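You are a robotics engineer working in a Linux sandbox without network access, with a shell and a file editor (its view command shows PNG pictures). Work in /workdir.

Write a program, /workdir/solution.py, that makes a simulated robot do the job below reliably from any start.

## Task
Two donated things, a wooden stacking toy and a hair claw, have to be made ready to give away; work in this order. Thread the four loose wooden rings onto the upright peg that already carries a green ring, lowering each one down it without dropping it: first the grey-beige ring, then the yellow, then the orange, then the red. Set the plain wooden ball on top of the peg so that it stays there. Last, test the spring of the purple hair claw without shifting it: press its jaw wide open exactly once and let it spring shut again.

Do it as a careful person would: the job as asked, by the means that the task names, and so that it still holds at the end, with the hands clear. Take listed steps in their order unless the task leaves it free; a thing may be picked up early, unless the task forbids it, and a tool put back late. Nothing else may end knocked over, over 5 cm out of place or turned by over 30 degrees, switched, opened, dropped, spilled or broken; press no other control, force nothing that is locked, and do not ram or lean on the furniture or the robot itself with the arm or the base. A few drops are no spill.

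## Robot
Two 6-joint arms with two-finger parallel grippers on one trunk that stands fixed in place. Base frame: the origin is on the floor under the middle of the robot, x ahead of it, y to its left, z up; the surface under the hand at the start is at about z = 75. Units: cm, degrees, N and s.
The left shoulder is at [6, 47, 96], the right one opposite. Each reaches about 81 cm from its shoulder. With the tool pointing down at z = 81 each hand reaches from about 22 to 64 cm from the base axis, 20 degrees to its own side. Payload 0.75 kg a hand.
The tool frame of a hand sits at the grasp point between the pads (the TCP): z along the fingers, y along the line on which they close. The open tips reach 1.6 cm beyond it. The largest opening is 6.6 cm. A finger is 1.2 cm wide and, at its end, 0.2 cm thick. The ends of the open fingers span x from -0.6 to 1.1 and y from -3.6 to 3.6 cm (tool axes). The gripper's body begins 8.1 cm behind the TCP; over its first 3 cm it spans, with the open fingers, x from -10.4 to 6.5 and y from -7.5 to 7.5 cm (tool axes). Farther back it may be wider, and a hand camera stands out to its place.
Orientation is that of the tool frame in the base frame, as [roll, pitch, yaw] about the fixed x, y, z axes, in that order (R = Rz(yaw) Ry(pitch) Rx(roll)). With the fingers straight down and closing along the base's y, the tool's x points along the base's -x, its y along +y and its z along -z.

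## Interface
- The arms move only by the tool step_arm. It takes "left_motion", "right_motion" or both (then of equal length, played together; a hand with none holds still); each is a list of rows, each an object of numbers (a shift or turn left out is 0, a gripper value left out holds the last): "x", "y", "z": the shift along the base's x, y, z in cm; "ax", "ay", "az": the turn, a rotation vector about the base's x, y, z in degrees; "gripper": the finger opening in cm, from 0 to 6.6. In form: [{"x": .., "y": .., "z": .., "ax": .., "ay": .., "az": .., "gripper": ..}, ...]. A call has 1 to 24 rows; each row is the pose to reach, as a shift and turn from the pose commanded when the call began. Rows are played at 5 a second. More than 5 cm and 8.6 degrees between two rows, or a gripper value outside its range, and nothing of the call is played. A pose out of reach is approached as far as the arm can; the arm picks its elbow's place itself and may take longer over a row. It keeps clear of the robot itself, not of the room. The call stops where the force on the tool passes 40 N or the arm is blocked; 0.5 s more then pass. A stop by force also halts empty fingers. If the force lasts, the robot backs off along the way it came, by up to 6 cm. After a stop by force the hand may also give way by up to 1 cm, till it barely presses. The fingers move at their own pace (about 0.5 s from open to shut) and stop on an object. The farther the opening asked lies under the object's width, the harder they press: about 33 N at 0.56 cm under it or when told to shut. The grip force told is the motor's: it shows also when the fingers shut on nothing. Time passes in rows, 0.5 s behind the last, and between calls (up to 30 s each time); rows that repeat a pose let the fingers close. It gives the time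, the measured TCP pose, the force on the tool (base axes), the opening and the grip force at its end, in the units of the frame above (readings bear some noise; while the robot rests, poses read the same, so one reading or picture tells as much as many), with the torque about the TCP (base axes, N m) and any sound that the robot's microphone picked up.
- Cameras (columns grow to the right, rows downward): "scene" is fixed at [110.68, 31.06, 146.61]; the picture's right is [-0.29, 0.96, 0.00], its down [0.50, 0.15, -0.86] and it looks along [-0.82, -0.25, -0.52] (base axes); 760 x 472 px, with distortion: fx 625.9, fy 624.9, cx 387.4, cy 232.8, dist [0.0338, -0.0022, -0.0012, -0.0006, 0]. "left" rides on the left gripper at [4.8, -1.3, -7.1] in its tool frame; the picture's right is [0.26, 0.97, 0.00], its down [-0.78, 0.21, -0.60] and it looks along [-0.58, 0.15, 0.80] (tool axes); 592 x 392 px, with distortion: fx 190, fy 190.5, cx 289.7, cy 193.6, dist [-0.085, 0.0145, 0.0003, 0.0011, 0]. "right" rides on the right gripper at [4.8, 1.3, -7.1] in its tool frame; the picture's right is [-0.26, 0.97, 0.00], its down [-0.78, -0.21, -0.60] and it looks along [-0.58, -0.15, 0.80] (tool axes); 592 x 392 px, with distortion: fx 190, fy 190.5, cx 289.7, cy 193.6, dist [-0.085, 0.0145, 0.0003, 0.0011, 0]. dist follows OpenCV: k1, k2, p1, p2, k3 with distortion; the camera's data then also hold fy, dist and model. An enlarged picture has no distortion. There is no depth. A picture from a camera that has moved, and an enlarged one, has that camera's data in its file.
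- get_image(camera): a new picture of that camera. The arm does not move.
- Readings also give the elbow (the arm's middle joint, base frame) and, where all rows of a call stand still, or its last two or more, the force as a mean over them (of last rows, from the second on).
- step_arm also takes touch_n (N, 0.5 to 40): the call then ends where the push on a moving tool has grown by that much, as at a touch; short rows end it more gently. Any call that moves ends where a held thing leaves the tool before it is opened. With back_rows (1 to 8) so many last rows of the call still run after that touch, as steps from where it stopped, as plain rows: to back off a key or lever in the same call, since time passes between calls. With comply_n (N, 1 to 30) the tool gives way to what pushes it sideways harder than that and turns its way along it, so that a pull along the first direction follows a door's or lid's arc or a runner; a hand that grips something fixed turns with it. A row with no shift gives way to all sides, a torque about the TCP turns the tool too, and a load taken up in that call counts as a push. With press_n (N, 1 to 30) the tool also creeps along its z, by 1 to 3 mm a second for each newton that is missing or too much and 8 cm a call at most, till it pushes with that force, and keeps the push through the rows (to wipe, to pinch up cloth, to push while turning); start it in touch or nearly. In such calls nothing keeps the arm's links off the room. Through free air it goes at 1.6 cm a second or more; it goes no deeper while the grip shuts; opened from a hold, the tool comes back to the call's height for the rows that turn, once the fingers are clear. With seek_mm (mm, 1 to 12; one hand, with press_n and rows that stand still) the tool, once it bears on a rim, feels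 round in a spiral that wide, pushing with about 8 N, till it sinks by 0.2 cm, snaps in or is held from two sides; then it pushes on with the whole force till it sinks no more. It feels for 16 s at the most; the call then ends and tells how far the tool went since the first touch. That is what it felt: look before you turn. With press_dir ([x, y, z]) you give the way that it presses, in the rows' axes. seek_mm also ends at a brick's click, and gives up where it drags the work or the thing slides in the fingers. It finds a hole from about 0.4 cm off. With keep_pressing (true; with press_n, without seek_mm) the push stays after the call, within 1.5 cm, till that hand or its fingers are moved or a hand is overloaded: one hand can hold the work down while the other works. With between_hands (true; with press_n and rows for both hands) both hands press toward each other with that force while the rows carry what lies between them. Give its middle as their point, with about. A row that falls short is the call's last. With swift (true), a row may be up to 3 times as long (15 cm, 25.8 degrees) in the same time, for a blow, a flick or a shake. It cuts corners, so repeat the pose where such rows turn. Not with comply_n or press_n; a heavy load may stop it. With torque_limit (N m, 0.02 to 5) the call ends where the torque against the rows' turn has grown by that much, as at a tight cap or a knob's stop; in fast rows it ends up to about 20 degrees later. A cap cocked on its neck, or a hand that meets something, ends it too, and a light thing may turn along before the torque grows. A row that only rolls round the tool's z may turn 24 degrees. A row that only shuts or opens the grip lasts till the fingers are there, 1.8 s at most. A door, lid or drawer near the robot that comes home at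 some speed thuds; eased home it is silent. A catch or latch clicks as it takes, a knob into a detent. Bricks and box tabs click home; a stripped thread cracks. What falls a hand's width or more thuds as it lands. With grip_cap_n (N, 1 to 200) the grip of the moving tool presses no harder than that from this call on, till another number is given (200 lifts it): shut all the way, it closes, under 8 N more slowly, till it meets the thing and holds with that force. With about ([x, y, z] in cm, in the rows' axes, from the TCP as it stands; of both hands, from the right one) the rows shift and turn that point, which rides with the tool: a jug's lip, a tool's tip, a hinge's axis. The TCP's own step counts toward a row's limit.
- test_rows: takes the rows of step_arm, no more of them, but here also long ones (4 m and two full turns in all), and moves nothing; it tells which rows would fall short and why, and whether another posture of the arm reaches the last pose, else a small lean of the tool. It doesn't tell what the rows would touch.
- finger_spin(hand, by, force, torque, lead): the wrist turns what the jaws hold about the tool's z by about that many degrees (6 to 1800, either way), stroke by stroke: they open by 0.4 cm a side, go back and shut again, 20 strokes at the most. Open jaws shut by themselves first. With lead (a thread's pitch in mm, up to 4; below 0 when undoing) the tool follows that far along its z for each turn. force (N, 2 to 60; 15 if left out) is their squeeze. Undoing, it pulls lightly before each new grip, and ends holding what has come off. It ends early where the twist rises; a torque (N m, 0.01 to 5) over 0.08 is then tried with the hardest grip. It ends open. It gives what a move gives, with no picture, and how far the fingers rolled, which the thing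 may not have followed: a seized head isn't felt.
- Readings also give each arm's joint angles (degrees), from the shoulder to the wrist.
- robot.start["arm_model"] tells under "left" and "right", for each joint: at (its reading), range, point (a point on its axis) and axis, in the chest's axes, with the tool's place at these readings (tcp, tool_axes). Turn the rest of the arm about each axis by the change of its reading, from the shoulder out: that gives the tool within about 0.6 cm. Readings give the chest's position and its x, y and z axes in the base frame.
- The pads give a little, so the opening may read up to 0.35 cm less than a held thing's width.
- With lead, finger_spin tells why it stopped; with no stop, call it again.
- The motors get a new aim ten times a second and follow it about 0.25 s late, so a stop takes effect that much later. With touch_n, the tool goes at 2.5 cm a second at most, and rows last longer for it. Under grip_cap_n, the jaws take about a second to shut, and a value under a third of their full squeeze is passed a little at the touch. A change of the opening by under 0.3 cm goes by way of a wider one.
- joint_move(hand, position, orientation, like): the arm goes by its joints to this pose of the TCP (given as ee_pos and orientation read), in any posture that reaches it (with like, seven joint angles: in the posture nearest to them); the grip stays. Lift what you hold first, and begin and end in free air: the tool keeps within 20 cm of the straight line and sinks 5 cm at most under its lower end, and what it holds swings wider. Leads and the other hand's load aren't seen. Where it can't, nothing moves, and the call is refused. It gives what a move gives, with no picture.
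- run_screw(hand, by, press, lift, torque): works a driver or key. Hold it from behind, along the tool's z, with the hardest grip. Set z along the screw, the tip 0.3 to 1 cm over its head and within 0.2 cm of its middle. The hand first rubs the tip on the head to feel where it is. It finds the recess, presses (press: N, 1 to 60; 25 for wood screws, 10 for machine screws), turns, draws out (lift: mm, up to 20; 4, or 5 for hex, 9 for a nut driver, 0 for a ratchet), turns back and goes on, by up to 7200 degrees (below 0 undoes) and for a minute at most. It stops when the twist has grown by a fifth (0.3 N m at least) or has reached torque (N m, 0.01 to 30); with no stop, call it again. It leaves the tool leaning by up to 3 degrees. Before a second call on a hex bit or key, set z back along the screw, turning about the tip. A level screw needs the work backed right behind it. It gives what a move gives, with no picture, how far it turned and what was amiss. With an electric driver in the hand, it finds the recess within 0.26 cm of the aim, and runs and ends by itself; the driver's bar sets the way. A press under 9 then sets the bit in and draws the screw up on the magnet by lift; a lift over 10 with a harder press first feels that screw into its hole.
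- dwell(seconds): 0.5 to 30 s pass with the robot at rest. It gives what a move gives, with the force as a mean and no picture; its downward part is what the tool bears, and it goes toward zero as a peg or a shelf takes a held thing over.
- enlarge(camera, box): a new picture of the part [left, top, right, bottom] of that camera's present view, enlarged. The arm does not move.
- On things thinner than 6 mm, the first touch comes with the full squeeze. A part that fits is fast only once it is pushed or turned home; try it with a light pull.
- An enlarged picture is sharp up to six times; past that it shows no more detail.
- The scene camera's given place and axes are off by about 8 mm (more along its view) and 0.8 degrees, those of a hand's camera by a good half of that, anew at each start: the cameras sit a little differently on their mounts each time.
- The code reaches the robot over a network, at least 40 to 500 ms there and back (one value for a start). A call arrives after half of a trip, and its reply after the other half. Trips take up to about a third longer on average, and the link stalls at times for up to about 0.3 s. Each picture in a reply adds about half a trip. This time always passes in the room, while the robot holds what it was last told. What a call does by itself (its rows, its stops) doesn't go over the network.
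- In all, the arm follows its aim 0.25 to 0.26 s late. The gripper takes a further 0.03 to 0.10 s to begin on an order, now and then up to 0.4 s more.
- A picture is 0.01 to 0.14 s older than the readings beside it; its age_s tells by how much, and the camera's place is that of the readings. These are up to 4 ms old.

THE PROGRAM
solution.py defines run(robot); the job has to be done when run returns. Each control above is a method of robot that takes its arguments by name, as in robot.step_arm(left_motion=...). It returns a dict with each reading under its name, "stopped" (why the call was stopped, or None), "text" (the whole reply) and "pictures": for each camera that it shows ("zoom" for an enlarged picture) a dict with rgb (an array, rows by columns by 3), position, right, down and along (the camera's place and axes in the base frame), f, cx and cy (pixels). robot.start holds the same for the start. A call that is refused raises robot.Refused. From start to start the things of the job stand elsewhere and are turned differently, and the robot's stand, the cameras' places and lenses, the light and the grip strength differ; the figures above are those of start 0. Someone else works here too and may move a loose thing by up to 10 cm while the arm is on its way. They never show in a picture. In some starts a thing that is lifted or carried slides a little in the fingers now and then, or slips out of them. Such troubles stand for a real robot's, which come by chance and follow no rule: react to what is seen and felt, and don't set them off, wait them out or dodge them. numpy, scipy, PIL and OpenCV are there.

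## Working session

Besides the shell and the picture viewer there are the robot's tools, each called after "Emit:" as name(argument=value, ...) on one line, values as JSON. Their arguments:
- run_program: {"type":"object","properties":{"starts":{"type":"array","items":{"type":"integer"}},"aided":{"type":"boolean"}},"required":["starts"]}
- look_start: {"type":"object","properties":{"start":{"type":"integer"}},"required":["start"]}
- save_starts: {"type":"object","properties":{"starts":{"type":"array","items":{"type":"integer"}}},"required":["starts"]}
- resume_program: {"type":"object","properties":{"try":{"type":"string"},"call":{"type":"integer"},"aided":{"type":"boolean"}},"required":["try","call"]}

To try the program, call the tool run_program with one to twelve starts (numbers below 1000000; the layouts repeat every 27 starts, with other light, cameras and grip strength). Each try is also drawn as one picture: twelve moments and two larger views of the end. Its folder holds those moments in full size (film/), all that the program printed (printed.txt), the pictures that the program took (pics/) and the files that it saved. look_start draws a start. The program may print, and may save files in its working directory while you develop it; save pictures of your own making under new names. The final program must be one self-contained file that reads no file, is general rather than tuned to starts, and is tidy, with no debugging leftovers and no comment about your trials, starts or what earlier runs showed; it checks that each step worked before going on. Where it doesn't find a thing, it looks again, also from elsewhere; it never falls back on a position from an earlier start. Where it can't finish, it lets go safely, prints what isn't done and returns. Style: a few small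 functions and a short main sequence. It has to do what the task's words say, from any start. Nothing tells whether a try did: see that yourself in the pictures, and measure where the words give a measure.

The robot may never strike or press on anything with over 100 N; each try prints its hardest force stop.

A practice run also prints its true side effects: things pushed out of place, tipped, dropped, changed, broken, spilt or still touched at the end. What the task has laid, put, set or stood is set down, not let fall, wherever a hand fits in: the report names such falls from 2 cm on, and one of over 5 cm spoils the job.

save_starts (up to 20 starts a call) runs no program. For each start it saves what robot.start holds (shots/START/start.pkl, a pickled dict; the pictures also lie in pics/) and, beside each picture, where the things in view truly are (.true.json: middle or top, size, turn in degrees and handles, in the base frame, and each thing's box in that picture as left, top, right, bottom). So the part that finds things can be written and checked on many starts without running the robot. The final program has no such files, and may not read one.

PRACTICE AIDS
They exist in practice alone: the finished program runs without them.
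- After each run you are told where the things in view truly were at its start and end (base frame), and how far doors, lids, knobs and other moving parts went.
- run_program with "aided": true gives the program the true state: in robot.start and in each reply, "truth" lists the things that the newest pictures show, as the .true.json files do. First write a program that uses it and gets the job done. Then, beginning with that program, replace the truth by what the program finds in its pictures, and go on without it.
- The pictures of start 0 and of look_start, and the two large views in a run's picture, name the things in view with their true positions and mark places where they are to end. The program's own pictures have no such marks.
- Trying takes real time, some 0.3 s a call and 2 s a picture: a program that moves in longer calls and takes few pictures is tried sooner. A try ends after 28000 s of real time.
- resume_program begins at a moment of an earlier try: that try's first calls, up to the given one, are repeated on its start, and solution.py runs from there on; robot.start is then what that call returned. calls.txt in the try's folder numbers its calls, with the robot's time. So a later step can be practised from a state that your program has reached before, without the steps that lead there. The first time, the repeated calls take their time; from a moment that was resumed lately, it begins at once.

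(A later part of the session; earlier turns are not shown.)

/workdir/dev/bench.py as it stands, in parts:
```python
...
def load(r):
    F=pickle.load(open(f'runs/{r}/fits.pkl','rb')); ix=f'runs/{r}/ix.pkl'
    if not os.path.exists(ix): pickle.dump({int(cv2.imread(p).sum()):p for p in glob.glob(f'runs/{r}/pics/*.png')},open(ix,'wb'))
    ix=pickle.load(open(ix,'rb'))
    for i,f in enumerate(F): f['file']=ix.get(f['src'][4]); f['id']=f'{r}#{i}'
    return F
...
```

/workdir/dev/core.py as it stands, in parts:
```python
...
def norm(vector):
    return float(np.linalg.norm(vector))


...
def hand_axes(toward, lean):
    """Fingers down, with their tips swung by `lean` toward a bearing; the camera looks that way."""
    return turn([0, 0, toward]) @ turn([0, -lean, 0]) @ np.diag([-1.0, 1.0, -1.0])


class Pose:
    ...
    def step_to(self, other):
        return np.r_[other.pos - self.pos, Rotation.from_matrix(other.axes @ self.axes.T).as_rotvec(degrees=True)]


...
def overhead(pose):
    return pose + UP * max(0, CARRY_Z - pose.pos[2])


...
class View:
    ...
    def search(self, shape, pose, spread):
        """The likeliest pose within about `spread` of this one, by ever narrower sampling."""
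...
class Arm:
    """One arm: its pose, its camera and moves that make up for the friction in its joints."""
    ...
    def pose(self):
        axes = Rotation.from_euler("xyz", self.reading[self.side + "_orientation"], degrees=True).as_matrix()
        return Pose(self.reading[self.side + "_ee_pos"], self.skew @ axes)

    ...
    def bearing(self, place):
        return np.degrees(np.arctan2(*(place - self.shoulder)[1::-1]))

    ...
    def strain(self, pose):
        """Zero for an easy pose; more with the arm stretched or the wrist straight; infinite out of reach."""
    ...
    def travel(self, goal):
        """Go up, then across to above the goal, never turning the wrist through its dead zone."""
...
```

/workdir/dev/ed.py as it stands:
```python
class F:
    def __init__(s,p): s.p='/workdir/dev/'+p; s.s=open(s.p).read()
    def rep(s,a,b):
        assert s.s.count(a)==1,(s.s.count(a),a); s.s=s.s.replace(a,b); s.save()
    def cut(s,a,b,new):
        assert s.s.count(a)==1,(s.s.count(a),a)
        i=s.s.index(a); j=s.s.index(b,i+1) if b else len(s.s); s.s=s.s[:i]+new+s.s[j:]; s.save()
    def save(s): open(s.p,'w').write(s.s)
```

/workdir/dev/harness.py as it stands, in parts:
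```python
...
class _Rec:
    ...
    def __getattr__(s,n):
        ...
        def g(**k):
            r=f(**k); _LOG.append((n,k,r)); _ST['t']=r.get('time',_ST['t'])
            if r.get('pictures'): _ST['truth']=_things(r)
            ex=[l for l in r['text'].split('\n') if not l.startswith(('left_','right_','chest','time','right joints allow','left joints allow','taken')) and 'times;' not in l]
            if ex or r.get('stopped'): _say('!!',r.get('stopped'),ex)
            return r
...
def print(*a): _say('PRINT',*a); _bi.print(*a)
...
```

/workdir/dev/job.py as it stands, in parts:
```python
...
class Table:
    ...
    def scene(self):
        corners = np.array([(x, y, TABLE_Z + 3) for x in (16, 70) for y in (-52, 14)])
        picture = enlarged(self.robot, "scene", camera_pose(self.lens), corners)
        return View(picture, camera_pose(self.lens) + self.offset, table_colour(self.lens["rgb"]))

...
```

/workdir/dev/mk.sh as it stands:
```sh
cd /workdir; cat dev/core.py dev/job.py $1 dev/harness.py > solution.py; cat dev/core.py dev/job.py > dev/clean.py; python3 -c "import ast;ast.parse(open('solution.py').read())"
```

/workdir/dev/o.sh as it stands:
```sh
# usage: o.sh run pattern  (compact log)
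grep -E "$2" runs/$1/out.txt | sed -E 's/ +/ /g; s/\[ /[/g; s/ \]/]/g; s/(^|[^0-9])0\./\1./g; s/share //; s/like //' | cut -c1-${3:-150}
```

```bash
cd /workdir && ls runs | tail -8; sh dev/o.sh 013_start1 '.' 170 | awk '/> pick red/{f=1} f' | head -50
```

```text
010_start22
010_start5
011_start0
012_start0
013_start1
013_start13
013_start17
013_start4
116 224s > pick red
117 231s mv [-6.75 3.33 -.67] miss [.03 .05 .41] F [.1, .3, -1.0] w 6.58
118 231s > survey
118 231s fit#93 peg .81 .87 ok d [.26 -.16 -.18] [-.7 .6 -.] err [.12 -.25 -.25] true [34.0, -23.0, 81.3] tilt 0
118 231s fit#94 red 1.00 1.00 ok d [. .04 -.02] [-.5 .2 .] err [-.03 -.12 -.21] true [24.3, -22.6, 75.9] tilt 0
118 231s fit#95 ball 1.00 1.00 ok d [-.31 .37 -.5] [-. -. -.] err [.02 .36 -.87] true [52.3, -2.1, 77.2] tilt 0
118 231s fit#96 claw .98 1.00 ok d [-.16 .13 -.16] [-1.4 -.9 .1] err [-.22 .25 -.33] true [29.6, .0, 78.1] [.0, -1.0, .0] now -.0
118 231s < survey False at [24.36 -22.76 95.41] lean 25 w 6.58
119 231s fit#97 red .99 1.00 ok d [.38 -.49 -.33] [-.1 -1.8 -.] err [.35 -.65 -.51] true [24.3, -22.6, 75.9] tilt 0
120 236s mv [.35 -.54 -12.92] miss [.06 .05 .06] F [2.7, 7.8, 1.4] w 6.58
121 236s fit#98 red 1.00 1.00 ok d [-.25 -.02 .33] [-.6 -2.7 .] err [.1 -.67 -.18] true [24.3, -22.6, 75.9] tilt 0
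122 237s !! None ["right hand out of reach, approached as far as the arm can: row 2 (row 2: the arm would meet the robot's body; short by .6 cm and .0 degrees)"]
122 237s mv [-.31 -.07 -3.33] miss [.1 .02 .75] F [1.4, 3.5, 7.2] w 6.58
123 238s !! None ["right hand out of reach, approached as far as the arm can: row 1 (row 1: the arm would meet the robot's body; short by 1.0 cm and 1.0 degrees)"]
123 238s mv [-.1 -.02 -.75] miss [.09 . .71] F [.8, 1.9, 7.4] w 6.58
124 239s !! None ["right hand out of reach, approached as far as the arm can: row 1 (row 1: the arm would meet the robot's body; short by .9 cm and 1.0 degrees)"]
124 239s mv [-.09 -. -.71] miss [.07 -.03 .69] F [1.0, 1.4, 7.5] w 6.58
125 240s !! None ["right hand out of reach, approached as far as the arm can: row 1 (row 1: the arm would meet the robot's body; short by .7 cm and .0 degrees)"]
125 240s mv [-.07 .03 -.69] miss [.04 -.09 .51] F [-.8, -.4, 6.5] w 6.58
126 241s !! None ["right hand out of reach, approached as far as the arm can: row 1 (row 1: the arm would meet the robot's body; short by .7 cm and .0 degrees)"]
126 241s mv [-.04 .09 -.51] miss [.03 -.1 .5] F [.2, -.7, 6.6] w 6.58
127 242s !! None ["right hand out of reach, approached as far as the arm can: row 1 (row 1: the arm would meet the robot's body; short by .6 cm and .0 degrees)"]
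127 242s mv [-.03 .1 -.5] miss [.02 -.11 .49] F [-.6, -.3, 4.7] w 6.58
128 242s !! None ["right hand out of reach, approached as far as the arm can: row 1 (row 1: the arm would meet the robot's body; short by .7 cm and .0 degrees)"]
128 242s mv [-.02 .11 -.49] miss [.01 -.12 .48] F [.1, .1, 5.3] w 6.58
128 242s PRINT Trying again: the hand cannot get to its place.
128 242s > let_go
129 246s mv [. . 15.3] miss [-.08 -.08 -.73] F [3.4, 7.9, -1.1] w 6.58
129 246s < let_go None at [24.39 -23.52 94.27] lean 21 w 6.58
129 246s > pick red
130 248s mv [.07 .2 .73] miss [.05 -.03 -.03] F [2.3, 2.6, -5.6] w 6.58
131 248s > survey
131 248s fit#99 peg .82 .87 ok d [.29 -.17 -.17] [-.6 .8 -.] err [.14 -.26 -.24] true [34.0, -23.0, 81.3] tilt 0
131 248s fit#100 red 1.00 1.00 ok d [.06 .48 .15] [.2 1.6 -.] err [.16 -.19 -.03] true [24.3, -22.6, 75.9] tilt 0
131 248s fit#101 ball 1.00 1.00 ok d [-.32 .38 -.51] [-. -. -.] err [.01 .38 -.88] true [52.3, -2.1, 77.2] tilt 0
131 248s fit#102 claw .96 1.00 ok d [-.17 .13 -.17] [-1.4 -1.1 -.1] err [-.22 .25 -.34] true [29.6, .0, 78.1] [.0, -1.0, .0] now -.0
131 248s < survey False at [24.51 -23.35 94.97] lean 20 w 6.58
132 248s fit#103 red .95 1.00 ok d [.2 .07 -.24] [-.4 -1.8 -.] err [.29 -.6 -.42] true [24.3, -22.6, 75.9] tilt 0
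133 252s mv [.15 .1 -12.39] miss [-.05 -.18 .43] F [-1.1, -1.5, 1.6] w 6.58
134 252s fit#104 red .99 1.00 ok d [-.2 -.07 .22] [-.5 -2.5 .] err [.09 -.67 -.2] true [24.3, -22.6, 75.9] tilt 0
135 254s !! None ["right hand out of reach, approached as far as the arm can: row 2 (row 2: the arm would meet the robot's body; short by 1.0 cm and .0 degrees)"]
135 254s mv [-.16 .11 -3.81] miss [.06 .16 .94] F [1.7, 1.2, 6.7] w 6.58
136 255s !! None ["right hand out of reach, approached as far as the arm can: row 1 (row 1: the arm would meet the robot's body; short by 1.2 cm and 1.0 degrees)"]
136 255s mv [-.06 -.16 -.94] miss [.04 .15 .89] F [2.2, 1.7, 6.5] w 6.58
137 256s !! None ["right hand out of reach, approached as far as the arm can: row 1 (row 1: the arm would meet the robot's body; short by 1.0 cm and 1.0 degrees)"]
137 256s mv [-.04 -.15 -.89] miss [-. .12 .88] F [.9, .5, 7.1] w 6.58
138 256s !! None ["right hand out of reach, approached as far as the arm can: row 1 (row 1: the arm would meet the robot's body; short by 1.0 cm and 1.0 degrees)"]
138 256s mv [. -.12 -.88] miss [-.01 .11 .86] F [.4, .3, 6.9] w 6.58
139 257s !! None ["right hand out of reach, approached as far as the arm can: row 1 (row 1: the arm would meet the robot's body; short by 1.0 cm and 1.0 degrees)"]
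139 257s mv [.01 -.11 -.86] miss [-.02 .1 .85] F [.3, -.7, 5.9] w 6.58
```

```bash
cd /workdir && sh dev/o.sh 013_start4 '!!|PRINT' 300; sh dev/o.sh 013_start17 '!!|PRINT' 300; sh dev/o.sh 013_start13 '!!|PRINT' 260 | head -30
```

```text
 27 56s !! stopped in row 7 (right hand): the force on the tool passed its limit at 40 N (the readings are from after the stop); the commanded pose is now the measured one ['stops so far: 1, the hardest at 40 N', 'stopped in row 7 (right hand): the force on the tool passed its limit at 40 N (the rea
 27 56s PRINT Trying again: the arm was stopped: stopped in row 7 (right hand): the force on the tool passed its limit at 40 N (the readings are from after the stop); the commanded pose is now the measured one.
 28 60s !! None ['stops so far: 1, the hardest at 40 N']
 29 62s !! None ['stops so far: 1, the hardest at 40 N']
 32 67s !! None ['stops so far: 1, the hardest at 40 N']
 34 70s !! None ['stops so far: 1, the hardest at 40 N']
 35 72s !! None ['stops so far: 1, the hardest at 40 N']
 36 74s !! None ['stops so far: 1, the hardest at 40 N']
 38 76s !! None ['stops so far: 1, the hardest at 40 N']
 39 78s !! None ['stops so far: 1, the hardest at 40 N']
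 40 80s !! None ['stops so far: 1, the hardest at 40 N']
 41 82s !! None ['stops so far: 1, the hardest at 40 N']
 42 83s !! None ['stops so far: 1, the hardest at 40 N']
 43 85s !! None ['stops so far: 1, the hardest at 40 N']
 44 88s !! None ['stops so far: 1, the hardest at 40 N']
 45 89s !! None ['stops so far: 1, the hardest at 40 N']
 47 93s !! None ['stops so far: 1, the hardest at 40 N']
 48 97s !! None ['stops so far: 1, the hardest at 40 N']
 49 100s !! None ['stops so far: 1, the hardest at 40 N']
 51 103s !! None ['stops so far: 1, the hardest at 40 N']
 53 106s !! None ['stops so far: 1, the hardest at 40 N']
 54 108s !! None ['stops so far: 1, the hardest at 40 N']
 56 112s !! None ['stops so far: 1, the hardest at 40 N']
 58 116s !! None ['stops so far: 1, the hardest at 40 N']
 60 120s !! None ['stops so far: 1, the hardest at 40 N']
 62 124s !! None ['stops so far: 1, the hardest at 40 N']
 64 128s !! None ['stops so far: 1, the hardest at 40 N']
 65 131s !! None ['stops so far: 1, the hardest at 40 N']
 66 133s !! None ['stops so far: 1, the hardest at 40 N']
 68 139s !! None ['stops so far: 1, the hardest at 40 N']
 71 144s !! None ['stops so far: 1, the hardest at 40 N']
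 73 146s !! None ['stops so far: 1, the hardest at 40 N']
 75 149s !! None ['stops so far: 1, the hardest at 40 N']
 76 151s !! None ['stops so far: 1, the hardest at 40 N']
 77 153s !! None ['stops so far: 1, the hardest at 40 N']
 78 155s !! None ['stops so far: 1, the hardest at 40 N']
 79 157s !! None ['stops so far: 1, the hardest at 40 N']
 81 160s !! None ['stops so far: 1, the hardest at 40 N']
 82 164s !! None ['stops so far: 1, the hardest at 40 N']
 83 166s !! None ['stops so far: 1, the hardest at 40 N']
 85 170s !! None ['stops so far: 1, the hardest at 40 N']
 87 173s !! None ['stops so far: 1, the hardest at 40 N']
 88 175s !! None ['stops so far: 1, the hardest at 40 N']
 89 177s !! None ['stops so far: 1, the hardest at 40 N']
 90 179s !! None ['stops so far: 1, the hardest at 40 N']
 92 183s !! None ['stops so far: 1, the hardest at 40 N']
 93 184s !! None ['stops so far: 1, the hardest at 40 N']
 95 188s !! None ['stops so far: 1, the hardest at 40 N']
 97 193s !! None ['stops so far: 1, the hardest at 40 N']
 99 198s !! None ['stops so far: 1, the hardest at 40 N']
101 202s !! None ['stops so far: 1, the hardest at 40 N']
102 205s !! None ['stops so far: 1, the hardest at 40 N']
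103 207s !! None ['stops so far: 1, the hardest at 40 N']
105 215s !! None ['stops so far: 1, the hardest at 40 N']
108 220s !! None ['stops so far: 1, the hardest at 40 N']
110 223s !! None ['stops so far: 1, the hardest at 40 N']
112 225s !! None ['stops so far: 1, the hardest at 40 N']
113 227s !! None ['stops so far: 1, the hardest at 40 N']
114 229s !! None ['stops so far: 1, the hardest at 40 N']
115 231s !! None ['stops so far: 1, the hardest at 40 N']
116 233s !! None ['stops so far: 1, the hardest at 40 N']
118 237s !! None ['stops so far: 1, the hardest at 40 N']
119 241s !! None ['stops so far: 1, the hardest at 40 N']
120 244s !! None ['stops so far: 1, the hardest at 40 N']
122 249s !! None ['stops so far: 1, the hardest at 40 N']
124 252s !! None ['stops so far: 1, the hardest at 40 N']
125 254s !! None ['stops so far: 1, the hardest at 40 N']
126 256s !! None ['stops so far: 1, the hardest at 40 N']
127 258s !! None ['stops so far: 1, the hardest at 40 N']
128 260s !! None ['stops so far: 1, the hardest at 40 N']
129 262s !! None ['stops so far: 1, the hardest at 40 N']
130 264s !! None ['stops so far: 1, the hardest at 40 N']
132 268s !! None ['stops so far: 1, the hardest at 40 N']
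134 272s !! None ['stops so far: 1, the hardest at 40 N']
136 277s !! None ['stops so far: 1, the hardest at 40 N']
138 282s !! None ['stops so far: 1, the hardest at 40 N']
139 285s !! None ['stops so far: 1, the hardest at 40 N']
140 287s !! None ['stops so far: 1, the hardest at 40 N']
142 295s !! None ['stops so far: 1, the hardest at 40 N']
145 300s !! None ['stops so far: 1, the hardest at 40 N']
147 303s !! None ['stops so far: 1, the hardest at 40 N']
149 305s !! None ['stops so far: 1, the hardest at 40 N']
150 307s !! None ['stops so far: 1, the hardest at 40 N']
151 309s !! None ['stops so far: 1, the hardest at 40 N']
152 311s !! None ['stops so far: 1, the hardest at 40 N']
153 313s !! None ['stops so far: 1, the hardest at 40 N']
155 317s !! None ['stops so far: 1, the hardest at 40 N']
156 321s !! None ['stops so far: 1, the hardest at 40 N']
157 324s !! None ['stops so far: 1, the hardest at 40 N']
159 329s !! None ['stops so far: 1, the hardest at 40 N']
161 333s !! None ['stops so far: 1, the hardest at 40 N']
162 334s !! None ['stops so far: 1, the hardest at 40 N']
163 336s !! None ['stops so far: 1, the hardest at 40 N']
164 338s !! None ['stops so far: 1, the hardest at 40 N']
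165 340s !! None ['stops so far: 1, the hardest at 40 N']
167 344s !! None ['stops so far: 1, the hardest at 40 N']
168 346s !! None ['stops so far: 1, the hardest at 40 N']
170 351s !! None ['stops so far: 1, the hardest at 40 N']
172 355s !! None ['stops so far: 1, the hardest at 40 N']
173 358s !! None ['stops so far: 1, the hardest at 40 N']
174 360s !! None ['stops so far: 1, the hardest at 40 N']
176 368s !! None ['stops so far: 1, the hardest at 40 N']
179 374s !! None ['stops so far: 1, the hardest at 40 N']
181 376s !! None ['stops so far: 1, the hardest at 40 N']
182 378s !! None ['stops so far: 1, the hardest at 40 N']
184 380s !! None ['stops so far: 1, the hardest at 40 N']
185 383s !! None ['stops so far: 1, the hardest at 40 N']
187 387s !! None ['stops so far: 1, the hardest at 40 N']
188 391s !! None ['stops so far: 1, the hardest at 40 N']
189 394s !! None ['stops so far: 1, the hardest at 40 N']
191 399s !! None ['stops so far: 1, the hardest at 40 N']
193 404s !! None ['stops so far: 1, the hardest at 40 N']
194 406s !! None ['stops so far: 1, the hardest at 40 N']
195 408s !! None ['stops so far: 1, the hardest at 40 N']
197 412s !! None ['stops so far: 1, the hardest at 40 N']
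198 414s !! None ['stops so far: 1, the hardest at 40 N']
200 419s !! None ['stops so far: 1, the hardest at 40 N']
202 424s !! None ['stops so far: 1, the hardest at 40 N']
203 426s !! None ['stops so far: 1, the hardest at 40 N']
204 428s !! None ['stops so far: 1, the hardest at 40 N']
206 436s !! None ['stops so far: 1, the hardest at 40 N']
209 441s !! None ['stops so far: 1, the hardest at 40 N']
211 444s !! None ['stops so far: 1, the hardest at 40 N']
212 446s !! None ['stops so far: 1, the hardest at 40 N']
214 449s !! None ['stops so far: 1, the hardest at 40 N']
216 452s !! None ['stops so far: 1, the hardest at 40 N']
217 454s !! None ['heard: thud', 'stops so far: 1, the hardest at 40 N']
218 456s !! None ['stops so far: 1, the hardest at 40 N']
220 460s !! None ['stops so far: 1, the hardest at 40 N']
100 217s PRINT Trying again: the orange ring is not where it was.
225 493s !! None ['heard: thud']
 23 46s PRINT Trying again: the hand cannot get to its place.
144 321s !! None ["right hand out of reach, approached as far as the arm can: row 2 (row 2: the arm would meet the robot's body; short by .4 cm and .0 degrees)"]
145 322s !! None ["right hand out of reach, approached as far as the arm can: row 1 (row 1: the arm would meet the robot's body; short by .4 cm and .0 degrees)"]
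147 324s !! None ["right hand out of reach, approached as far as the arm can: row 1 (row 1: the arm would meet the robot's body; short by .8 cm and .0 degrees)"]
148 325s !! None ["right hand out of reach, approached as far as the arm can: row 1 (row 1: the arm would meet the robot's body; short by .8 cm and .0 degrees)"]
149 326s !! None ["right hand out of reach, approached as far as the arm can: row 1 (row 1: the arm would meet the robot's body; short by .8 cm and .0 degrees)"]
150 327s !! None ["right hand out of reach, approached as far as the arm can: row 1 (row 1: the arm would meet the robot's body; short by .7 cm and .0 degrees)"]
151 328s !! None ["right hand out of reach, approached as far as the arm can: row 1 (row 1: the arm would meet the robot's body; short by .7 cm and .0 degrees)"]
152 329s !! None ["right hand out of reach, approached as far as the arm can: row 1 (row 1: the arm would meet the robot's body; short by .7 cm and .0 degrees)"]
153 330s !! None ["right hand out of reach, approached as far as the arm can: row 1 (row 1: the arm would meet the robot's body; short by .7 cm and .0 degrees)"]
153 330s PRINT Trying again: the hand cannot get to its place.
194 429s PRINT Trying again: the ball is not where it was.
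202 453s PRINT Trying again: the ball is not where it was.
210 477s PRINT Trying again: the ball is not where it was.
217 498s PRINT Trying again: the ball is not where it was.
225 523s PRINT Trying again: the ball is not where it was.
233 548s PRINT Not done: putting the ball on the peg, testing the claw (the ball is not where it was).
```

```bash
cd /workdir && python3 - <<'E'
import sys; sys.path.insert(0,'dev')
from ed import F
F('harness.py').rep("'left joints allow','taken')","'left joints allow','taken','stops so far')")
E
sh dev/o.sh 013_start4 '^ ?(2[0-9]|3[0-6]) ' 170 | grep -v 'stops so far: 1, the hardest at 40 N..$' | head -60; echo; sh dev/o.sh 013_start4 '^21[4-9] ' 170| grep -v 'None ..stops'
```

```text
 20 42s mv [.03 .12 -3.57] miss [-.15 -.02 .03] F [-2.7, -1.2, -1.1] w 6.6
 21 42s fit#47 grey-beige 1.00 1.00 ok d [-.02 . .05] [.2 -.1 -.] err [-.34 -.58 .45] true [50.4, -15.5, 75.9] tilt 0
 22 44s mv [.12 .02 -.48] miss [.02 -.02 -.1] F [-5.4, -4.6, -.1] w 6.6
 23 47s mv [-.02 .02 -1.8] miss [.44 .35 1.04] F [4.4, 3.8, 5.1] w 6.59
 24 49s mv [-.44 -.35 -1.04] miss [.41 .32 .98] F [-1.6, -1.4, 10.0] w 6.59
 25 51s mv [-.41 -.32 -.98] miss [.38 .32 1.] F [-8.9, -7.0, 15.5] w 6.6
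 26 53s mv [-.38 -.32 -1.] miss [.4 .32 1.01] F [-10.7, -7.6, 20.6] w 6.6
 27 56s !! stopped in row 7 (right hand): the force on the tool passed its limit at 40 N (the readings are from after the stop); the commanded pose is now the measured on
 27 56s PRINT Trying again: the arm was stopped: stopped in row 7 (right hand): the force on the tool passed its limit at 40 N (the readings are from after the stop); the
 27 56s > let_go
 28 60s mv [. . 18.34] miss [.26 .2 -.42] F [2.3, 1.2, -.8] w 6.6
 28 60s < let_go None at [50.1 -15.93 94.58] lean 19 w 6.6
 28 60s > pick grey-beige
 29 62s mv [.03 -.13 .42] miss [.04 . .14] F [.7, .9, -.2] w 6.6
 30 62s > survey
 30 62s fit#48 peg .87 .85 ok d [.01 . .47] [-.2 -.2 -.] err [. -.83 .7] true [38.5, -22.2, 81.3] tilt 0
 30 62s fit#49 grey-beige .89 .99 ok d [.52 -.24 .16] [.4 .2 .] err [.18 -.82 .61] true [50.4, -15.5, 75.9] tilt 0
 30 62s fit#50 yellow 1.00 1.00 ok d [.34 .13 -.47] [-.2 .6 .] err [1.18 -.52 -.74] true [40.7, -11.5, 75.9] tilt 0
 30 62s fit#51 orange 1.00 1.00 ok d [.37 . -.52] [.1 .6 -.] err [1.28 -.75 -.93] true [39.1, -32.4, 75.9] tilt 0
 30 62s fit#52 red 1.00 1.00 ok d [.4 .11 -.69] [-.1 1. .] err [1.23 -.56 -1.18] true [28.3, -19.9, 75.9] tilt 0
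 30 62s fit#53 ball 1.00 1.00 ok d [.18 .56 -.59] [-. -. -.] err [1.32 -.62 -.54] true [59.2, -17.6, 77.2] tilt 0
 30 62s fit#54 claw .82 1.00 ok d [.28 .16 -.42] [-.9 .7 .2] err [1.1 -.38 -.81] true [34.6, .0, 78.1] [.0, -1.0, .0] now -.0
 30 62s < survey False at [50.17 -16.06 95.14] lean 19 w 6.6
 31 62s fit#55 grey-beige .97 1.00 ok d [.23 .22 -.09] [. -.1 -.] err [-.11 -.37 .36] true [50.4, -15.5, 75.9] tilt 0
 32 67s mv [.19 .21 -11.78] miss [-.45 -.18 .07] F [-8.3, -7.2, -2.7] w 6.6
 33 67s fit#56 grey-beige .99 .99 ok d [-.16 -.01 .14] [.3 -.1 -.] err [-.27 -.37 .5] true [50.4, -15.5, 75.9] tilt 0
 34 70s mv [.29 .18 -3.53] miss [.13 .08 .23] F [6.1, 6.4, -.1] w 6.6
 35 72s mv [-.13 -.08 -.23] miss [.02 -.19 -.32] F [2.9, .9, -1.5] w 6.6
 36 74s mv [-.02 .19 .32] miss [.08 -.01 -.13] F [2.8, 2.1, -3.0] w 6.6

214 449s mv [-.07 -.06 -2.38] miss [.02 .02 .03] F [.7, -.3, -1.1] w 6.6
215 449s fit#168 claw .92 1.00 ok d [-.08 -.03 .1] [.7 -1.3 .] err [.31 -.84 -.07] true [34.6, .0, 78.1] [.0, -1.0, .0] now -.0
216 452s grip (3.6,) 3.61 .1 [35.01 -.94 80.33]
217 454s !! None ['heard: thud', 'stops so far: 1, the hardest at 40 N']
217 454s grip (0,) 1.01 28.0 [35.04 -.92 80.62]
218 456s grip (6.6,) 6.59 .2 [35.08 -.92 80.62]
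219 456s fit#169 claw .95 1.00 ok d [.3 -.01 -.] [1.1 -1.9 .6] err [.41 -.84 -.08] true [34.8, .0, 78.1] [.01, -1.0, .0] now -.0
219 456s > let_go
```

```bash
cd /workdir && sh dev/o.sh 013_start13 '^ ?(1[0-9]|2[0-3]) ' 170 ; echo; sh dev/o.sh 013_start13 '^(19[0-4]) ' 170; echo;  sh dev/o.sh 013_start17 '^ ?(9[5-9]|10[0-3]) ' 170
```

```text
 10 21s > survey
 10 21s fit#10 peg .75 .82 ok d [-.46 1.51 -.02] [.4 -.8 -.] err [-.27 .89 .13] true [39.0, -23.0, 81.3] tilt 0
 10 21s fit#11 grey-beige .77 .71 ok d [.03 .01 -.02] [.3 .3 .] err [-.15 .98 .23] true [62.0, -18.1, 75.9] tilt 0
 10 21s fit#12 yellow 1.00 1.00 ok d [.26 .14 -.45] [-.6 1.4 -.] err [.44 1.16 -.66] true [40.8, -12.9, 75.9] tilt 0
 10 21s fit#13 orange .56 .47 NO d [.07 -.09 -.04] [-.1 -.3 -.] err [.28 1.06 -.53] true [26.7, -39.5, 75.9] tilt 0
 10 21s fit#14 orange .48 .41 NO d [-.46 .24 -.36] [-.6 -.8 .] err [44.04 9.34 -.33] true [26.7, -39.5, 75.9] tilt 0
 10 21s fit#15 orange .55 .30 NO d [.37 -.06 .25] [-.3 1.1 -.] err [30.47 45.84 .27] true [26.7, -39.5, 75.9] tilt 0
 10 21s fit#16 orange .56 .46 NO d [-.03 -.06 -.06] [-.2 -.4 -.] err [.07 1.04 -.03] true [26.7, -39.5, 75.9] tilt 0
 10 21s fit#17 red .98 1.00 ok d [.25 .12 -.65] [-.6 1.5 .] err [.49 1.16 -1.02] true [24.6, -27.1, 75.9] tilt 0
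 10 21s fit#18 ball .90 .79 ok d [.15 .1 -.17] [-. -. .] err [.26 1.05 -.19] true [56.4, 4.4, 77.2] tilt 0
 10 21s fit#19 claw .97 .97 ok d [.2 .05 -.41] [-1.4 .8 -.3] err [.26 1.05 -.42] true [34.6, .0, 78.1] [.0, -1.0, .0] now -.0
 10 21s < survey False at [61.55 -17. 93.85] lean 29 w 6.61
 11 21s fit#20 grey-beige 1.00 1.00 ok d [.12 -1.33 -.28] [.4 -. -.] err [-.06 -.36 -.03] true [62.0, -18.1, 75.9] tilt 0
 12 27s mv [.27 -1.48 -10.87] miss [-.34 -.22 -.05] F [-12.5, -6.9, -1.8] w 6.61
 13 27s fit#21 grey-beige .99 1.00 ok d [-.06 -.18 .08] [.2 -.2 .] err [-.12 -.54 .05] true [62.0, -18.1, 75.9] tilt 0
 14 30s mv [.27 .04 -3.46] miss [.12 .08 .32] F [6.9, 3.9, -1.6] w 6.61
 15 32s mv [-.12 -.08 -.32] miss [-.05 -.05 -.02] F [2.6, 1.9, -.4] w 6.61
 16 32s fit#22 grey-beige 1.00 1.00 ok d [-.03 -.05 .04] [.2 -.4 .] err [-.15 -.59 .09] true [62.0, -18.1, 75.9] tilt 0
 17 34s mv [.03 . -.44] miss [-.11 -.07 -.3] F [.8, .5, -1.2] w 6.61
 18 36s mv [.11 .07 .3] miss [-.03 -.02 -.29] F [15.6, 10.0, -3.6] w 6.61
 19 38s mv [.03 .02 .29] miss [-.07 -.06 -.2] F [3.9, 1.5, -3.9] w 6.61
 20 40s mv [.07 .06 .2] miss [.06 .12 .11] F [16.7, 10.0, -3.8] w 6.61
 21 42s mv [-.06 -.12 -.11] miss [-.11 -.08 -.03] F [-.8, -2.0, -2.3] w 6.61
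 22 44s mv [.11 .08 .03] miss [-.01 -.1 .23] F [-2.7, -2.2, -.6] w 6.61
 23 46s mv [.01 .1 -.23] miss [.21 .06 .37] F [-10.1, -6.0, .1] w 6.61
 23 46s PRINT Trying again: the hand cannot get to its place.
 23 46s > let_go

190 420s mv [-3.26 -2.51 .96] miss [-.01 -.05 .14] F [5.2, 2.1, -1.9] w 6.56
191 420s fit#130 peg .81 .69 ok d [.06 .18 .09] [-.1 .1 .] err [.02 -.29 .25] true [39.0, -23.0, 81.3] tilt 0
191 420s fit#131 peg .85 .84 ok d [.04 .17 -.07] [.1 -.2 -.] err [-.01 -.31 .09] true [39.0, -23.0, 81.3] tilt 0
191 420s < is_seated True at [35.69 -25.85 95.9] lean 18 w 6.56
191 420s > let_go
191 420s < let_go None at [35.69 -25.85 95.9] lean 18 w 6.56
191 420s > pick ball
192 429s mv [20.61 31.09 -.9] miss [-.06 .08 -2.02] F [13.2, 18.3, .9] w 6.56
193 429s > survey
193 429s fit#132 peg .21 .00 NO d [-.12 -.27 .13] [1.1 2.8 -.] err [-.13 -.58 .22] true [39.0, -23.0, 81.3] tilt 0
193 429s fit#133 ball .30 .00 NO d [-.21 -.13 -.16] [-. . -.] err [-.1 .81 -.18] true [56.4, 4.4, 77.2] tilt 0
193 429s fit#134 ball .47 .58 NO d [.02 -.45 .07] [-. -. -.] err [-21.18 -60.45 .07] true [56.4, 4.4, 77.2] tilt 0
193 429s fit#135 ball .45 .56 NO d [-.16 -.07 -.09] [-. -. .] err [-28.16 -61.27 -.09] true [56.4, 4.4, 77.2] tilt 0
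193 429s fit#136 ball .38 .43 NO d [.13 .37 .13] [-. . -.] err [1.73 -41.63 .13] true [56.4, 4.4, 77.2] tilt 0
193 429s fit#137 claw .97 .98 ok d [.19 .09 -.42] [-1.4 .7 -.5] err [.26 1.09 -.43] true [34.6, .0, 78.1] [.0, -1.0, .0] now -.0
193 429s < survey False at [56.24 5.32 92.98] lean 54 w 6.56
194 429s fit#138 ball .00 .00 NO d [. . .] [. . .] err [.11 .95 -.02] true [56.4, 4.4, 77.2] tilt 0
194 429s PRINT Trying again: the ball is not where it was.
194 429s > let_go

 95 209s > survey
 95 209s fit#73 peg .82 .80 ok d [-.83 -.24 -.54] [.2 -3.5 .] err [-.59 -.39 -.69] true [44.7, -22.7, 81.3] tilt 0
 95 209s fit#74 orange 1.00 1.00 ok d [-.44 -.18 -.86] [.4 -1.6 -.] err [-.45 -.56 -1.55] true [43.1, -32.2, 75.9] tilt 0
 95 209s fit#75 red 1.00 1.00 ok d [-.47 -.03 -.72] [.1 -2.3 .] err [-.12 -.46 -.97] true [30.8, -16.5, 75.9] tilt 0
 95 209s fit#76 ball 1.00 1.00 ok d [-.38 .17 -.83] [. -. .] err [-.26 -.42 -1.19] true [46.4, -1.6, 77.2] tilt 0
 95 209s fit#77 claw .91 1.00 ok d [-.37 .16 -.68] [2.7 -.9 -.7] err [-.15 -.53 -.96] true [39.6, .0, 78.1] [.0, -1.0, .0] now -.0
 95 209s < survey False at [42.9 -32.53 94.99] lean 21 w 6.59
 96 209s fit#78 orange 1.00 1.00 ok d [-.02 .62 .35] [.7 -.1 .] err [-.02 .24 -.34] true [43.1, -32.2, 75.9] tilt 0
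 97 214s mv [.19 .65 -12.33] miss [-.11 -.06 .19] F [-2.1, -.8, .2] w 6.59
 98 214s fit#79 orange 1.00 1.00 ok d [-.05 -.11 .22] [1.1 -.2 .] err [-.07 .13 -.12] true [43.1, -32.2, 75.9] tilt 0
 99 217s mv [.06 -.05 -3.57] miss [-.08 .03 -.01] F [-.4, 1.7, -2.0] w 6.59
100 217s fit#80 orange .02 .00 NO d [.08 .18 .14] [-1.1 .7 -.] err [6.71 -.49 .02] true [36.4, -31.4, 75.9] tilt 0
100 217s PRINT Trying again: the orange ring is not where it was.
100 217s > let_go
101 222s mv [. . 15.73] miss [.4 .09 -.27] F [7.2, 1.9, -1.2] w 6.59
101 222s < let_go None at [43.36 -31.87 94.73] lean 20 w 6.59
102 222s > survey
102 222s fit#81 peg .84 .80 ok d [-.82 -.25 -.57] [.2 -3.4 .] err [-.58 -.4 -.71] true [44.7, -22.7, 81.3] tilt 0
102 222s fit#82 orange 1.00 1.00 ok d [-.28 -.13 -.54] [.7 -2.3 -.] err [.12 -.33 -.51] true [36.4, -31.4, 75.9] tilt 0
102 222s fit#83 red 1.00 1.00 ok d [-.48 -.03 -.72] [.1 -2.3 .] err [-.12 -.46 -.97] true [30.8, -16.5, 75.9] tilt 0
102 222s fit#84 ball 1.00 1.00 ok d [-.39 .18 -.87] [. -. .] err [-.28 -.4 -1.23] true [46.4, -1.6, 77.2] tilt 0
102 222s fit#85 claw .92 1.00 ok d [-.4 .17 -.7] [2.8 -1. -.3] err [-.18 -.53 -.98] true [39.6, .0, 78.1] [.0, -1.0, .0] now -.0
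102 222s < survey True at [43.36 -31.87 94.73] lean 20 w 6.59
102 222s > pick orange
103 227s mv [-6.86 .22 .27] miss [-.04 -.09 .37] F [.5, -.3, -1.3] w 6.59
```

```bash
cd /workdir && cat > dev/x_rows.py <<'E'

def run(robot):
    arm = Arm(robot, "right"); out=[]
    out.append(f"{arm.shoulder} {arm.links}")
    place=np.array([24.3,-22.6,77.0])
    arm.travel(Pose(place, hand_axes(arm.bearing(place),20)))
    first=0
    for place in ([24.3,-22.6,76.5],[22,-27,76.5],[18,-27,76.5],[20,-40,76.5],[18,-12,76.5]):
        place=np.array(place,float)
        for lean in (5,15,25):
            line=''
            for twist in (-150,-120,-90,-60,-30,0,30,60,90,120,150):
                goal=Pose(place,hand_axes(arm.bearing(place)+twist,lean))
                rows=[dict(zip(("x","y","z","ax","ay","az"),map(float,arm.pose.step_to(g)))) for g in (overhead(goal),goal)]
                r=robot.test_rows(right_motion=rows)
                bad='short' in r['text']
                if first<2 and (first==0 or 'body' in r['text']): out.append(str({k:v for k,v in r.items() if k!='pictures'})); first+=1
                line+=('B' if 'body' in r['text'] else 'x' if 'short by' in r['text'] else '.')+('!' if arm.strain(goal)==np.inf else ' ')
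                open('all.txt','a').write(f"{place} {lean} {twist} {r['text']!r}\n")
            out.append(f"{place} {lean} {line}")
    _bi.print('\n'.join(out))
E
sh dev/mk.sh dev/x_rows.py
```

```text
(no output)
```

Emit:
run_program(starts=[1], aided=true)

```text
start 1: the program ran to its end; ended at 33 s after 166 calls; force stops 0; side effects: none; picture: runs/014_start1/film.png
truly, at the start (base frame, cm): stacking ring middle [58.2, -15.8, 75.9], turned -144.0 degrees; stacking peg middle [34.0, -23.0, 81.3], turned -90.0 degrees; stacking ring middle [37.0, -13.0, 75.9], turned -90.0 degrees; stacking ring middle [27.7, -32.1, 75.9], turned 46.0 degrees; stacking ring middle [24.3, -22.6, 75.9], turned 22.0 degrees; wooden ball middle [52.3, -2.1, 77.2], turned 76.0 degrees; hair claw jaw middle [30.8, 0.0, 76.7], turned to -0.0 degrees (shut 0.0, open 60.0); gift box lid middle [49.9, 27.0, 83.9], turned -88.0 degrees; stacking ring middle [34.0, -23.0, 77.7], turned -90.0 degrees; packing card middle [42.0, 59.0, 75.0], turned -90.0 degrees; ink pad middle [54.0, 55.0, 75.8], turned -90.0 degrees; nail polish bottle cap middle [48.1, -56.7, 79.5], turned -90.0 degrees; rubber stamp middle [52.0, 65.0, 78.9], turned -90.0 degrees; gift box middle [49.9, 27.0, 79.8], turned -88.0 degrees; nail polish bottle cap middle [47.5, -59.7, 79.5], turned -90.0 degrees; nail polish bottle cap middle [52.3, -55.5, 79.5], turned -90.0 degrees
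truly, at the end (base frame, cm): stacking ring middle [58.2, -15.8, 75.9], turned -144.0 degrees; stacking peg middle [34.0, -23.0, 81.3], turned -90.0 degrees; stacking ring middle [37.0, -13.0, 75.9], turned -90.0 degrees; stacking ring middle [27.7, -32.1, 75.9], turned 46.0 degrees; stacking ring middle [24.3, -22.6, 75.9], turned 22.0 degrees; wooden ball middle [52.3, -2.1, 77.2], turned 76.0 degrees; hair claw jaw middle [30.8, 0.0, 76.7], turned to -0.0 degrees (shut 0.0, open 60.0); stacking ring middle [34.0, -23.0, 77.7], turned -90.0 degrees; hair claw middle [28.4, 0.0, 77.2], turned -90.0 degrees; gift box lid middle [49.9, 27.0, 83.9], turned -88.0 degrees; song book middle [51.1, -33.0, 75.6], turned -102.0 degrees; packing card middle [42.0, 59.0, 75.0], turned -90.0 degrees; ink pad middle [54.0, 55.0, 75.8], turned -90.0 degrees; rubber stamp middle [52.0, 65.0, 78.9], turned -90.0 degrees; gift box middle [49.9, 27.0, 79.8], turned -88.0 degrees; kitchen scale tare button middle [63.4, 51.5, 76.9], slid to -0.0 (shut 0.0, open 0.2)
truly, parts that move: hair claw jaw turns from 0 (shut) to 60 (open) degrees: -0 at the start, -0 to -0 on the way, -0 at the end; kitchen scale tare button slides from 0 (shut) to 2 (open) mm: -0 at the start, -0 to -0 on the way, -0 at the end
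}, {'name': 'stacking ring', 'centre': [27.7, -32.1, 75.9], 'size': [5.4, 5.1, 1.8], 'yaw': 46.0, 'tilt': 0, 'foot_top_z': [75.0, 76.8]}, {'name': 'stacking ring', 'centre': [24.3, -22.6, 75.9], 'size': [4.9, 4.7, 1.8], 'yaw': 22.0, 'tilt': 0, 'foot_top_z': [75.0, 76.8]}, {'name': 'wooden ball', 'centre': [52.3, -2.1, 77.2], 'size': [4.6, 4.6, 4.5], 'yaw': 76.0, 'tilt': 0, 'foot_top_z': [75.0, 79.5]}, {'name': 'hair claw jaw', 'centre': [30.8, 0.0, 76.7], 'moves': 'turns', 'axis': [0.0, -1.0, 0.0], 'pivot': [29.6, 0.0, 78.1], 'now': -0.0, 'shut_open': [0.0, 60.0]}, {'name': 'stacking ring', 'centre': [34.0, -23.0, 77.7], 'size': [6.8, 6.5, 1.8], 'yaw': -90.0, 'tilt': 0, 'foot_top_z': [76.8, 78.6]}, {'name': 'hair claw', 'centre': [28.4, 0.0, 77.2], 'size': [9.0, 2.3, 4.4], 'yaw': -90.0, 'tilt': 0, 'foot_top_z': [75.0, 79.4]}, {'name': 'gift box lid', 'centre': [49.9, 27.0, 83.9], 'size': [28.0, 18.0, 2.0], 'yaw': -88.0, 'tilt': 0, 'foot_top_z': [82.9, 84.9]}, {'name': 'song book', 'centre': [51.1, -33.0, 75.6], 'size': [14.0, 14.0, 1.2], 'yaw': -102.0, 'tilt': 0, 'foot_top_z': [75.0, 76.2]}, {'name': 'packing card', 'centre': [42.0, 59.0, 75.0], 'size': [12.7, 7.6, 0.0], 'yaw': -90.0, 'tilt': 0, 'foot_top_z': [75.0, 75.0]}, {'name': 'ink pad', 'centre': [54.0, 55.0, 75.8], 'size': [11.0, 14.4, 1.6], 'yaw': -90.0, 'tilt': 0, 'foot_top_z': [75.0, 76.6]}, {'name': 'rubber stamp', 'centre': [52.0, 65.0, 78.9], 'size': [6.2, 3.2, 7.8], 'yaw': -90.0, 'tilt': 0, 'foot_top_z': [75.0, 82.8], 'handles': [[52.0, 65.0, 81.1]]}, {'name': 'gift box', 'centre': [49.9, 27.0, 79.8], 'size': [27.3, 17.3, 9.7], 'yaw': -88.0, 'tilt': 0, 'foot_top_z': [75.0, 84.7]}, {'name': 'kitchen scale tare button', 'centre': [63.4, 51.5, 76.9], 'handles': [[63.4, 51.5, 77.1]], 'moves': 'slides', 'axis':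 [0.0, 0.0, -1.0], 'now': -0.0, 'shut_open': [0.0, 0.2]}]}
[ 24.3 -22.6  76.5] 15 .!B B B B!B!.!. . . .!
[ 24.3 -22.6  76.5] 25 B!B B B B B!B . . . .!
[ 22.  -27.   76.5] 5 B!B B . B B B B B . .!
[ 22.  -27.   76.5] 15 B!B B B B!B!B!B B . .!
[ 22.  -27.   76.5] 25 B!B B B B!B!B!B . . .!
[ 18.  -27.   76.5] 5 B!B B B B B B B B B B!
[ 18.  -27.   76.5] 15 B!B B B B!B!B!B B B B!
[ 18.  -27.   76.5] 25 B!B!B B B!B!B!B B B!B!
[ 20.  -40.   76.5] 5 B!B B B!B!B!B!B!B B B!
[ 20.  -40.   76.5] 15 B!B!B B B!B!B!B B B!B!
[ 20.  -40.   76.5] 25 B!B!B!B!B!B!B!B!B!B!.!
[ 18.  -12.   76.5] 5 B B B B B B B B B B B 
[ 18.  -12.   76.5] 15 B!B B B B B B B B B B!
[ 18.  -12.   76.5] 25 B!B B B B B!B B B B B!
```

```bash
cd /workdir && cut -c1-420 runs/014_start1/printed.txt | head -5; sed -n '12,22p' runs/014_start1/all.txt | cut -c1-420; python3 - <<'E'
import pickle
L=pickle.load(open('runs/014_start1/log.pkl','rb'))
print(list(L[5][2].keys()))
E
python3 - <<'E'
import json,glob
for s in range(27):
    T=json.load(open(glob.glob(f'/workdir/shots/{s}/pics/*scene.true.json')[0]))
    T=T if isinstance(T,list) else T.get('things',T)
    print(s,[ (t['centre'][0],t['centre'][1]) for t in T if t['name']=='stacking ring' and t['centre'][0]<29],end='; ')
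E
```

```text
[  6.01 -47.01  96.  ] [30.59 30.   19.97]
{'stopped': None, 'text': 'every row is in reach', 'every row is in reach': '', 'truth': [{'name': 'stacking ring', 'centre': [58.2, -15.8, 75.9], 'size': [6.4, 6.1, 1.8], 'yaw': -144.0, 'tilt': 0, 'foot_top_z': [75.0, 76.8]}, {'name': 'stacking peg', 'centre': [34.0, -23.0, 81.3], 'size': [7.2, 7.2, 12.6], 'yaw': -90.0, 'tilt': 0, 'foot_top_z': [75.0, 87.6]}, {'name': 'stacking ring', 'centre': [37.0, -13.0, 75.9], 
[ 24.3 -22.6  76.5] 5 . . . . . . . . . . . 
{'stopped': None, 'text': "right hand would fall short: row 2 (row 2: the arm would meet the robot's body; short by 2.2 cm and 0.0 degrees; no clear posture reaches the last pose from here; it does with the tool turned by [-6.0, 13.0, -4.0] degrees about the base axes)", 'right hand would fall short': "row 2 (row 2: the arm would meet the robot's body; short by 2.2 cm and 0.0 degrees; no clear posture reaches the las
[ 24.3 -22.6  76.5] 15 .!B B B B!B!.!. . . .!
[ 24.3 -22.6  76.5] 15 -150 'every row is in reach'
[ 24.3 -22.6  76.5] 15 -120 "right hand would fall short: row 2 (row 2: the arm would meet the robot's body; short by 2.2 cm and 0.0 degrees; no clear posture reaches the last pose from here; it does with the tool turned by [-6.0, 13.0, -4.0] degrees about the base axes)"
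[ 24.3 -22.6  76.5] 15 -90 "right hand would fall short: row 2 (row 2: the arm would meet the robot's body; short by 2.3 cm and 0.0 degrees; no clear posture reaches the last pose from here; it does with the tool turned by [-12.0, 9.0, -4.0] degrees about the base axes)"
[ 24.3 -22.6  76.5] 15 -60 "right hand would fall short: row 2 (row 2: the arm would meet the robot's body; short by 1.4 cm and 0.0 degrees; no clear posture reaches the last pose from here; it does with the tool turned by [-9.0, 12.0, -3.0] degrees about the base axes)"
[ 24.3 -22.6  76.5] 15 -30 "right hand would fall short: row 2 (row 2: the arm would meet the robot's body; short by 1.6 cm and 0.0 degrees; no clear posture reaches the last pose from here; it does with the tool turned by [-6.0, 14.0, 0.0] degrees about the base axes)"
[ 24.3 -22.6  76.5] 15 0 "right hand would fall short: row 2 (row 2: the arm would meet the robot's body; short by 3.3 cm and 0.0 degrees; no clear posture reaches the last pose from here; it does with the tool turned by [-12.0, 9.0, 0.0] degrees about the base axes)"
[ 24.3 -22.6  76.5] 15 30 'every row is in reach'
[ 24.3 -22.6  76.5] 15 60 'every row is in reach'
[ 24.3 -22.6  76.5] 15 90 'every row is in reach'
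[ 24.3 -22.6  76.5] 15 120 'every row is in reach'
[ 24.3 -22.6  76.5] 15 150 'every row is in reach'
['stopped', 'text', 'every row is in reach', 'truth', 'pictures']
0 []; 1 [(27.7, -32.1), (24.3, -22.6)]; 2 []; 3 []; 4 [(28.3, -19.9)]; 5 []; 6 [(26.9, -22.1)]; 7 [(23.8, -20.4)]; 8 [(25.1, -20.8)]; 9 [(28.7, -26.9)]; 10 [(24.1, -30.7)]; 11 []; 12 []; 13 [(26.7, -39.5), (24.6, -27.1)]; 14 [(25.2, -21.2)]; 15 []; 16 []; 17 []; 18 [(23.8, -19.4)]; 19 []; 20 [(25.1, -29.4)]; 21 [(23.5, -22.9)]; 22 [(27.8, -25.9)]; 23 [(22.4, -21.4)]; 24 [(25.3, -31.7)]; 25 [(24.9, -32.4), (22.5, -22.3)]; 26 []; 
```

```bash
cd /workdir && python3 - <<'E'
import re,glob,numpy as np
R=[]
for f in sorted(glob.glob('runs/01[0-3]*/out.txt')):
    for l in open(f):
        m=re.search(r'mv \[(.*?)\] miss \[(.*?)\]',l)
        if m:
            d=np.array(m[1].split(),float); e=np.array(m[2].split(),float); g=np.linalg.norm(d+e); n=np.linalg.norm(d)
            if n>0.4 and g<0.4*n and '013_start1/' not in f: print(f[5:-8],l.split()[0],round(n,2),round(g,2),end=' | ')
E
```

```text
010_start22 190 0.8 0.25 | 013_start13 147 0.66 0.03 | 013_start13 148 0.64 0.02 | 013_start13 149 0.63 0.04 | 013_start13 150 0.61 0.02 | 013_start13 151 0.6 0.01 | 013_start13 152 0.59 0.02 | 013_start13 153 0.58 0.01 | 013_start4 24 1.18 0.07 | 013_start4 25 1.11 0.04 | 013_start4 26 1.12 0.02 | 
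```

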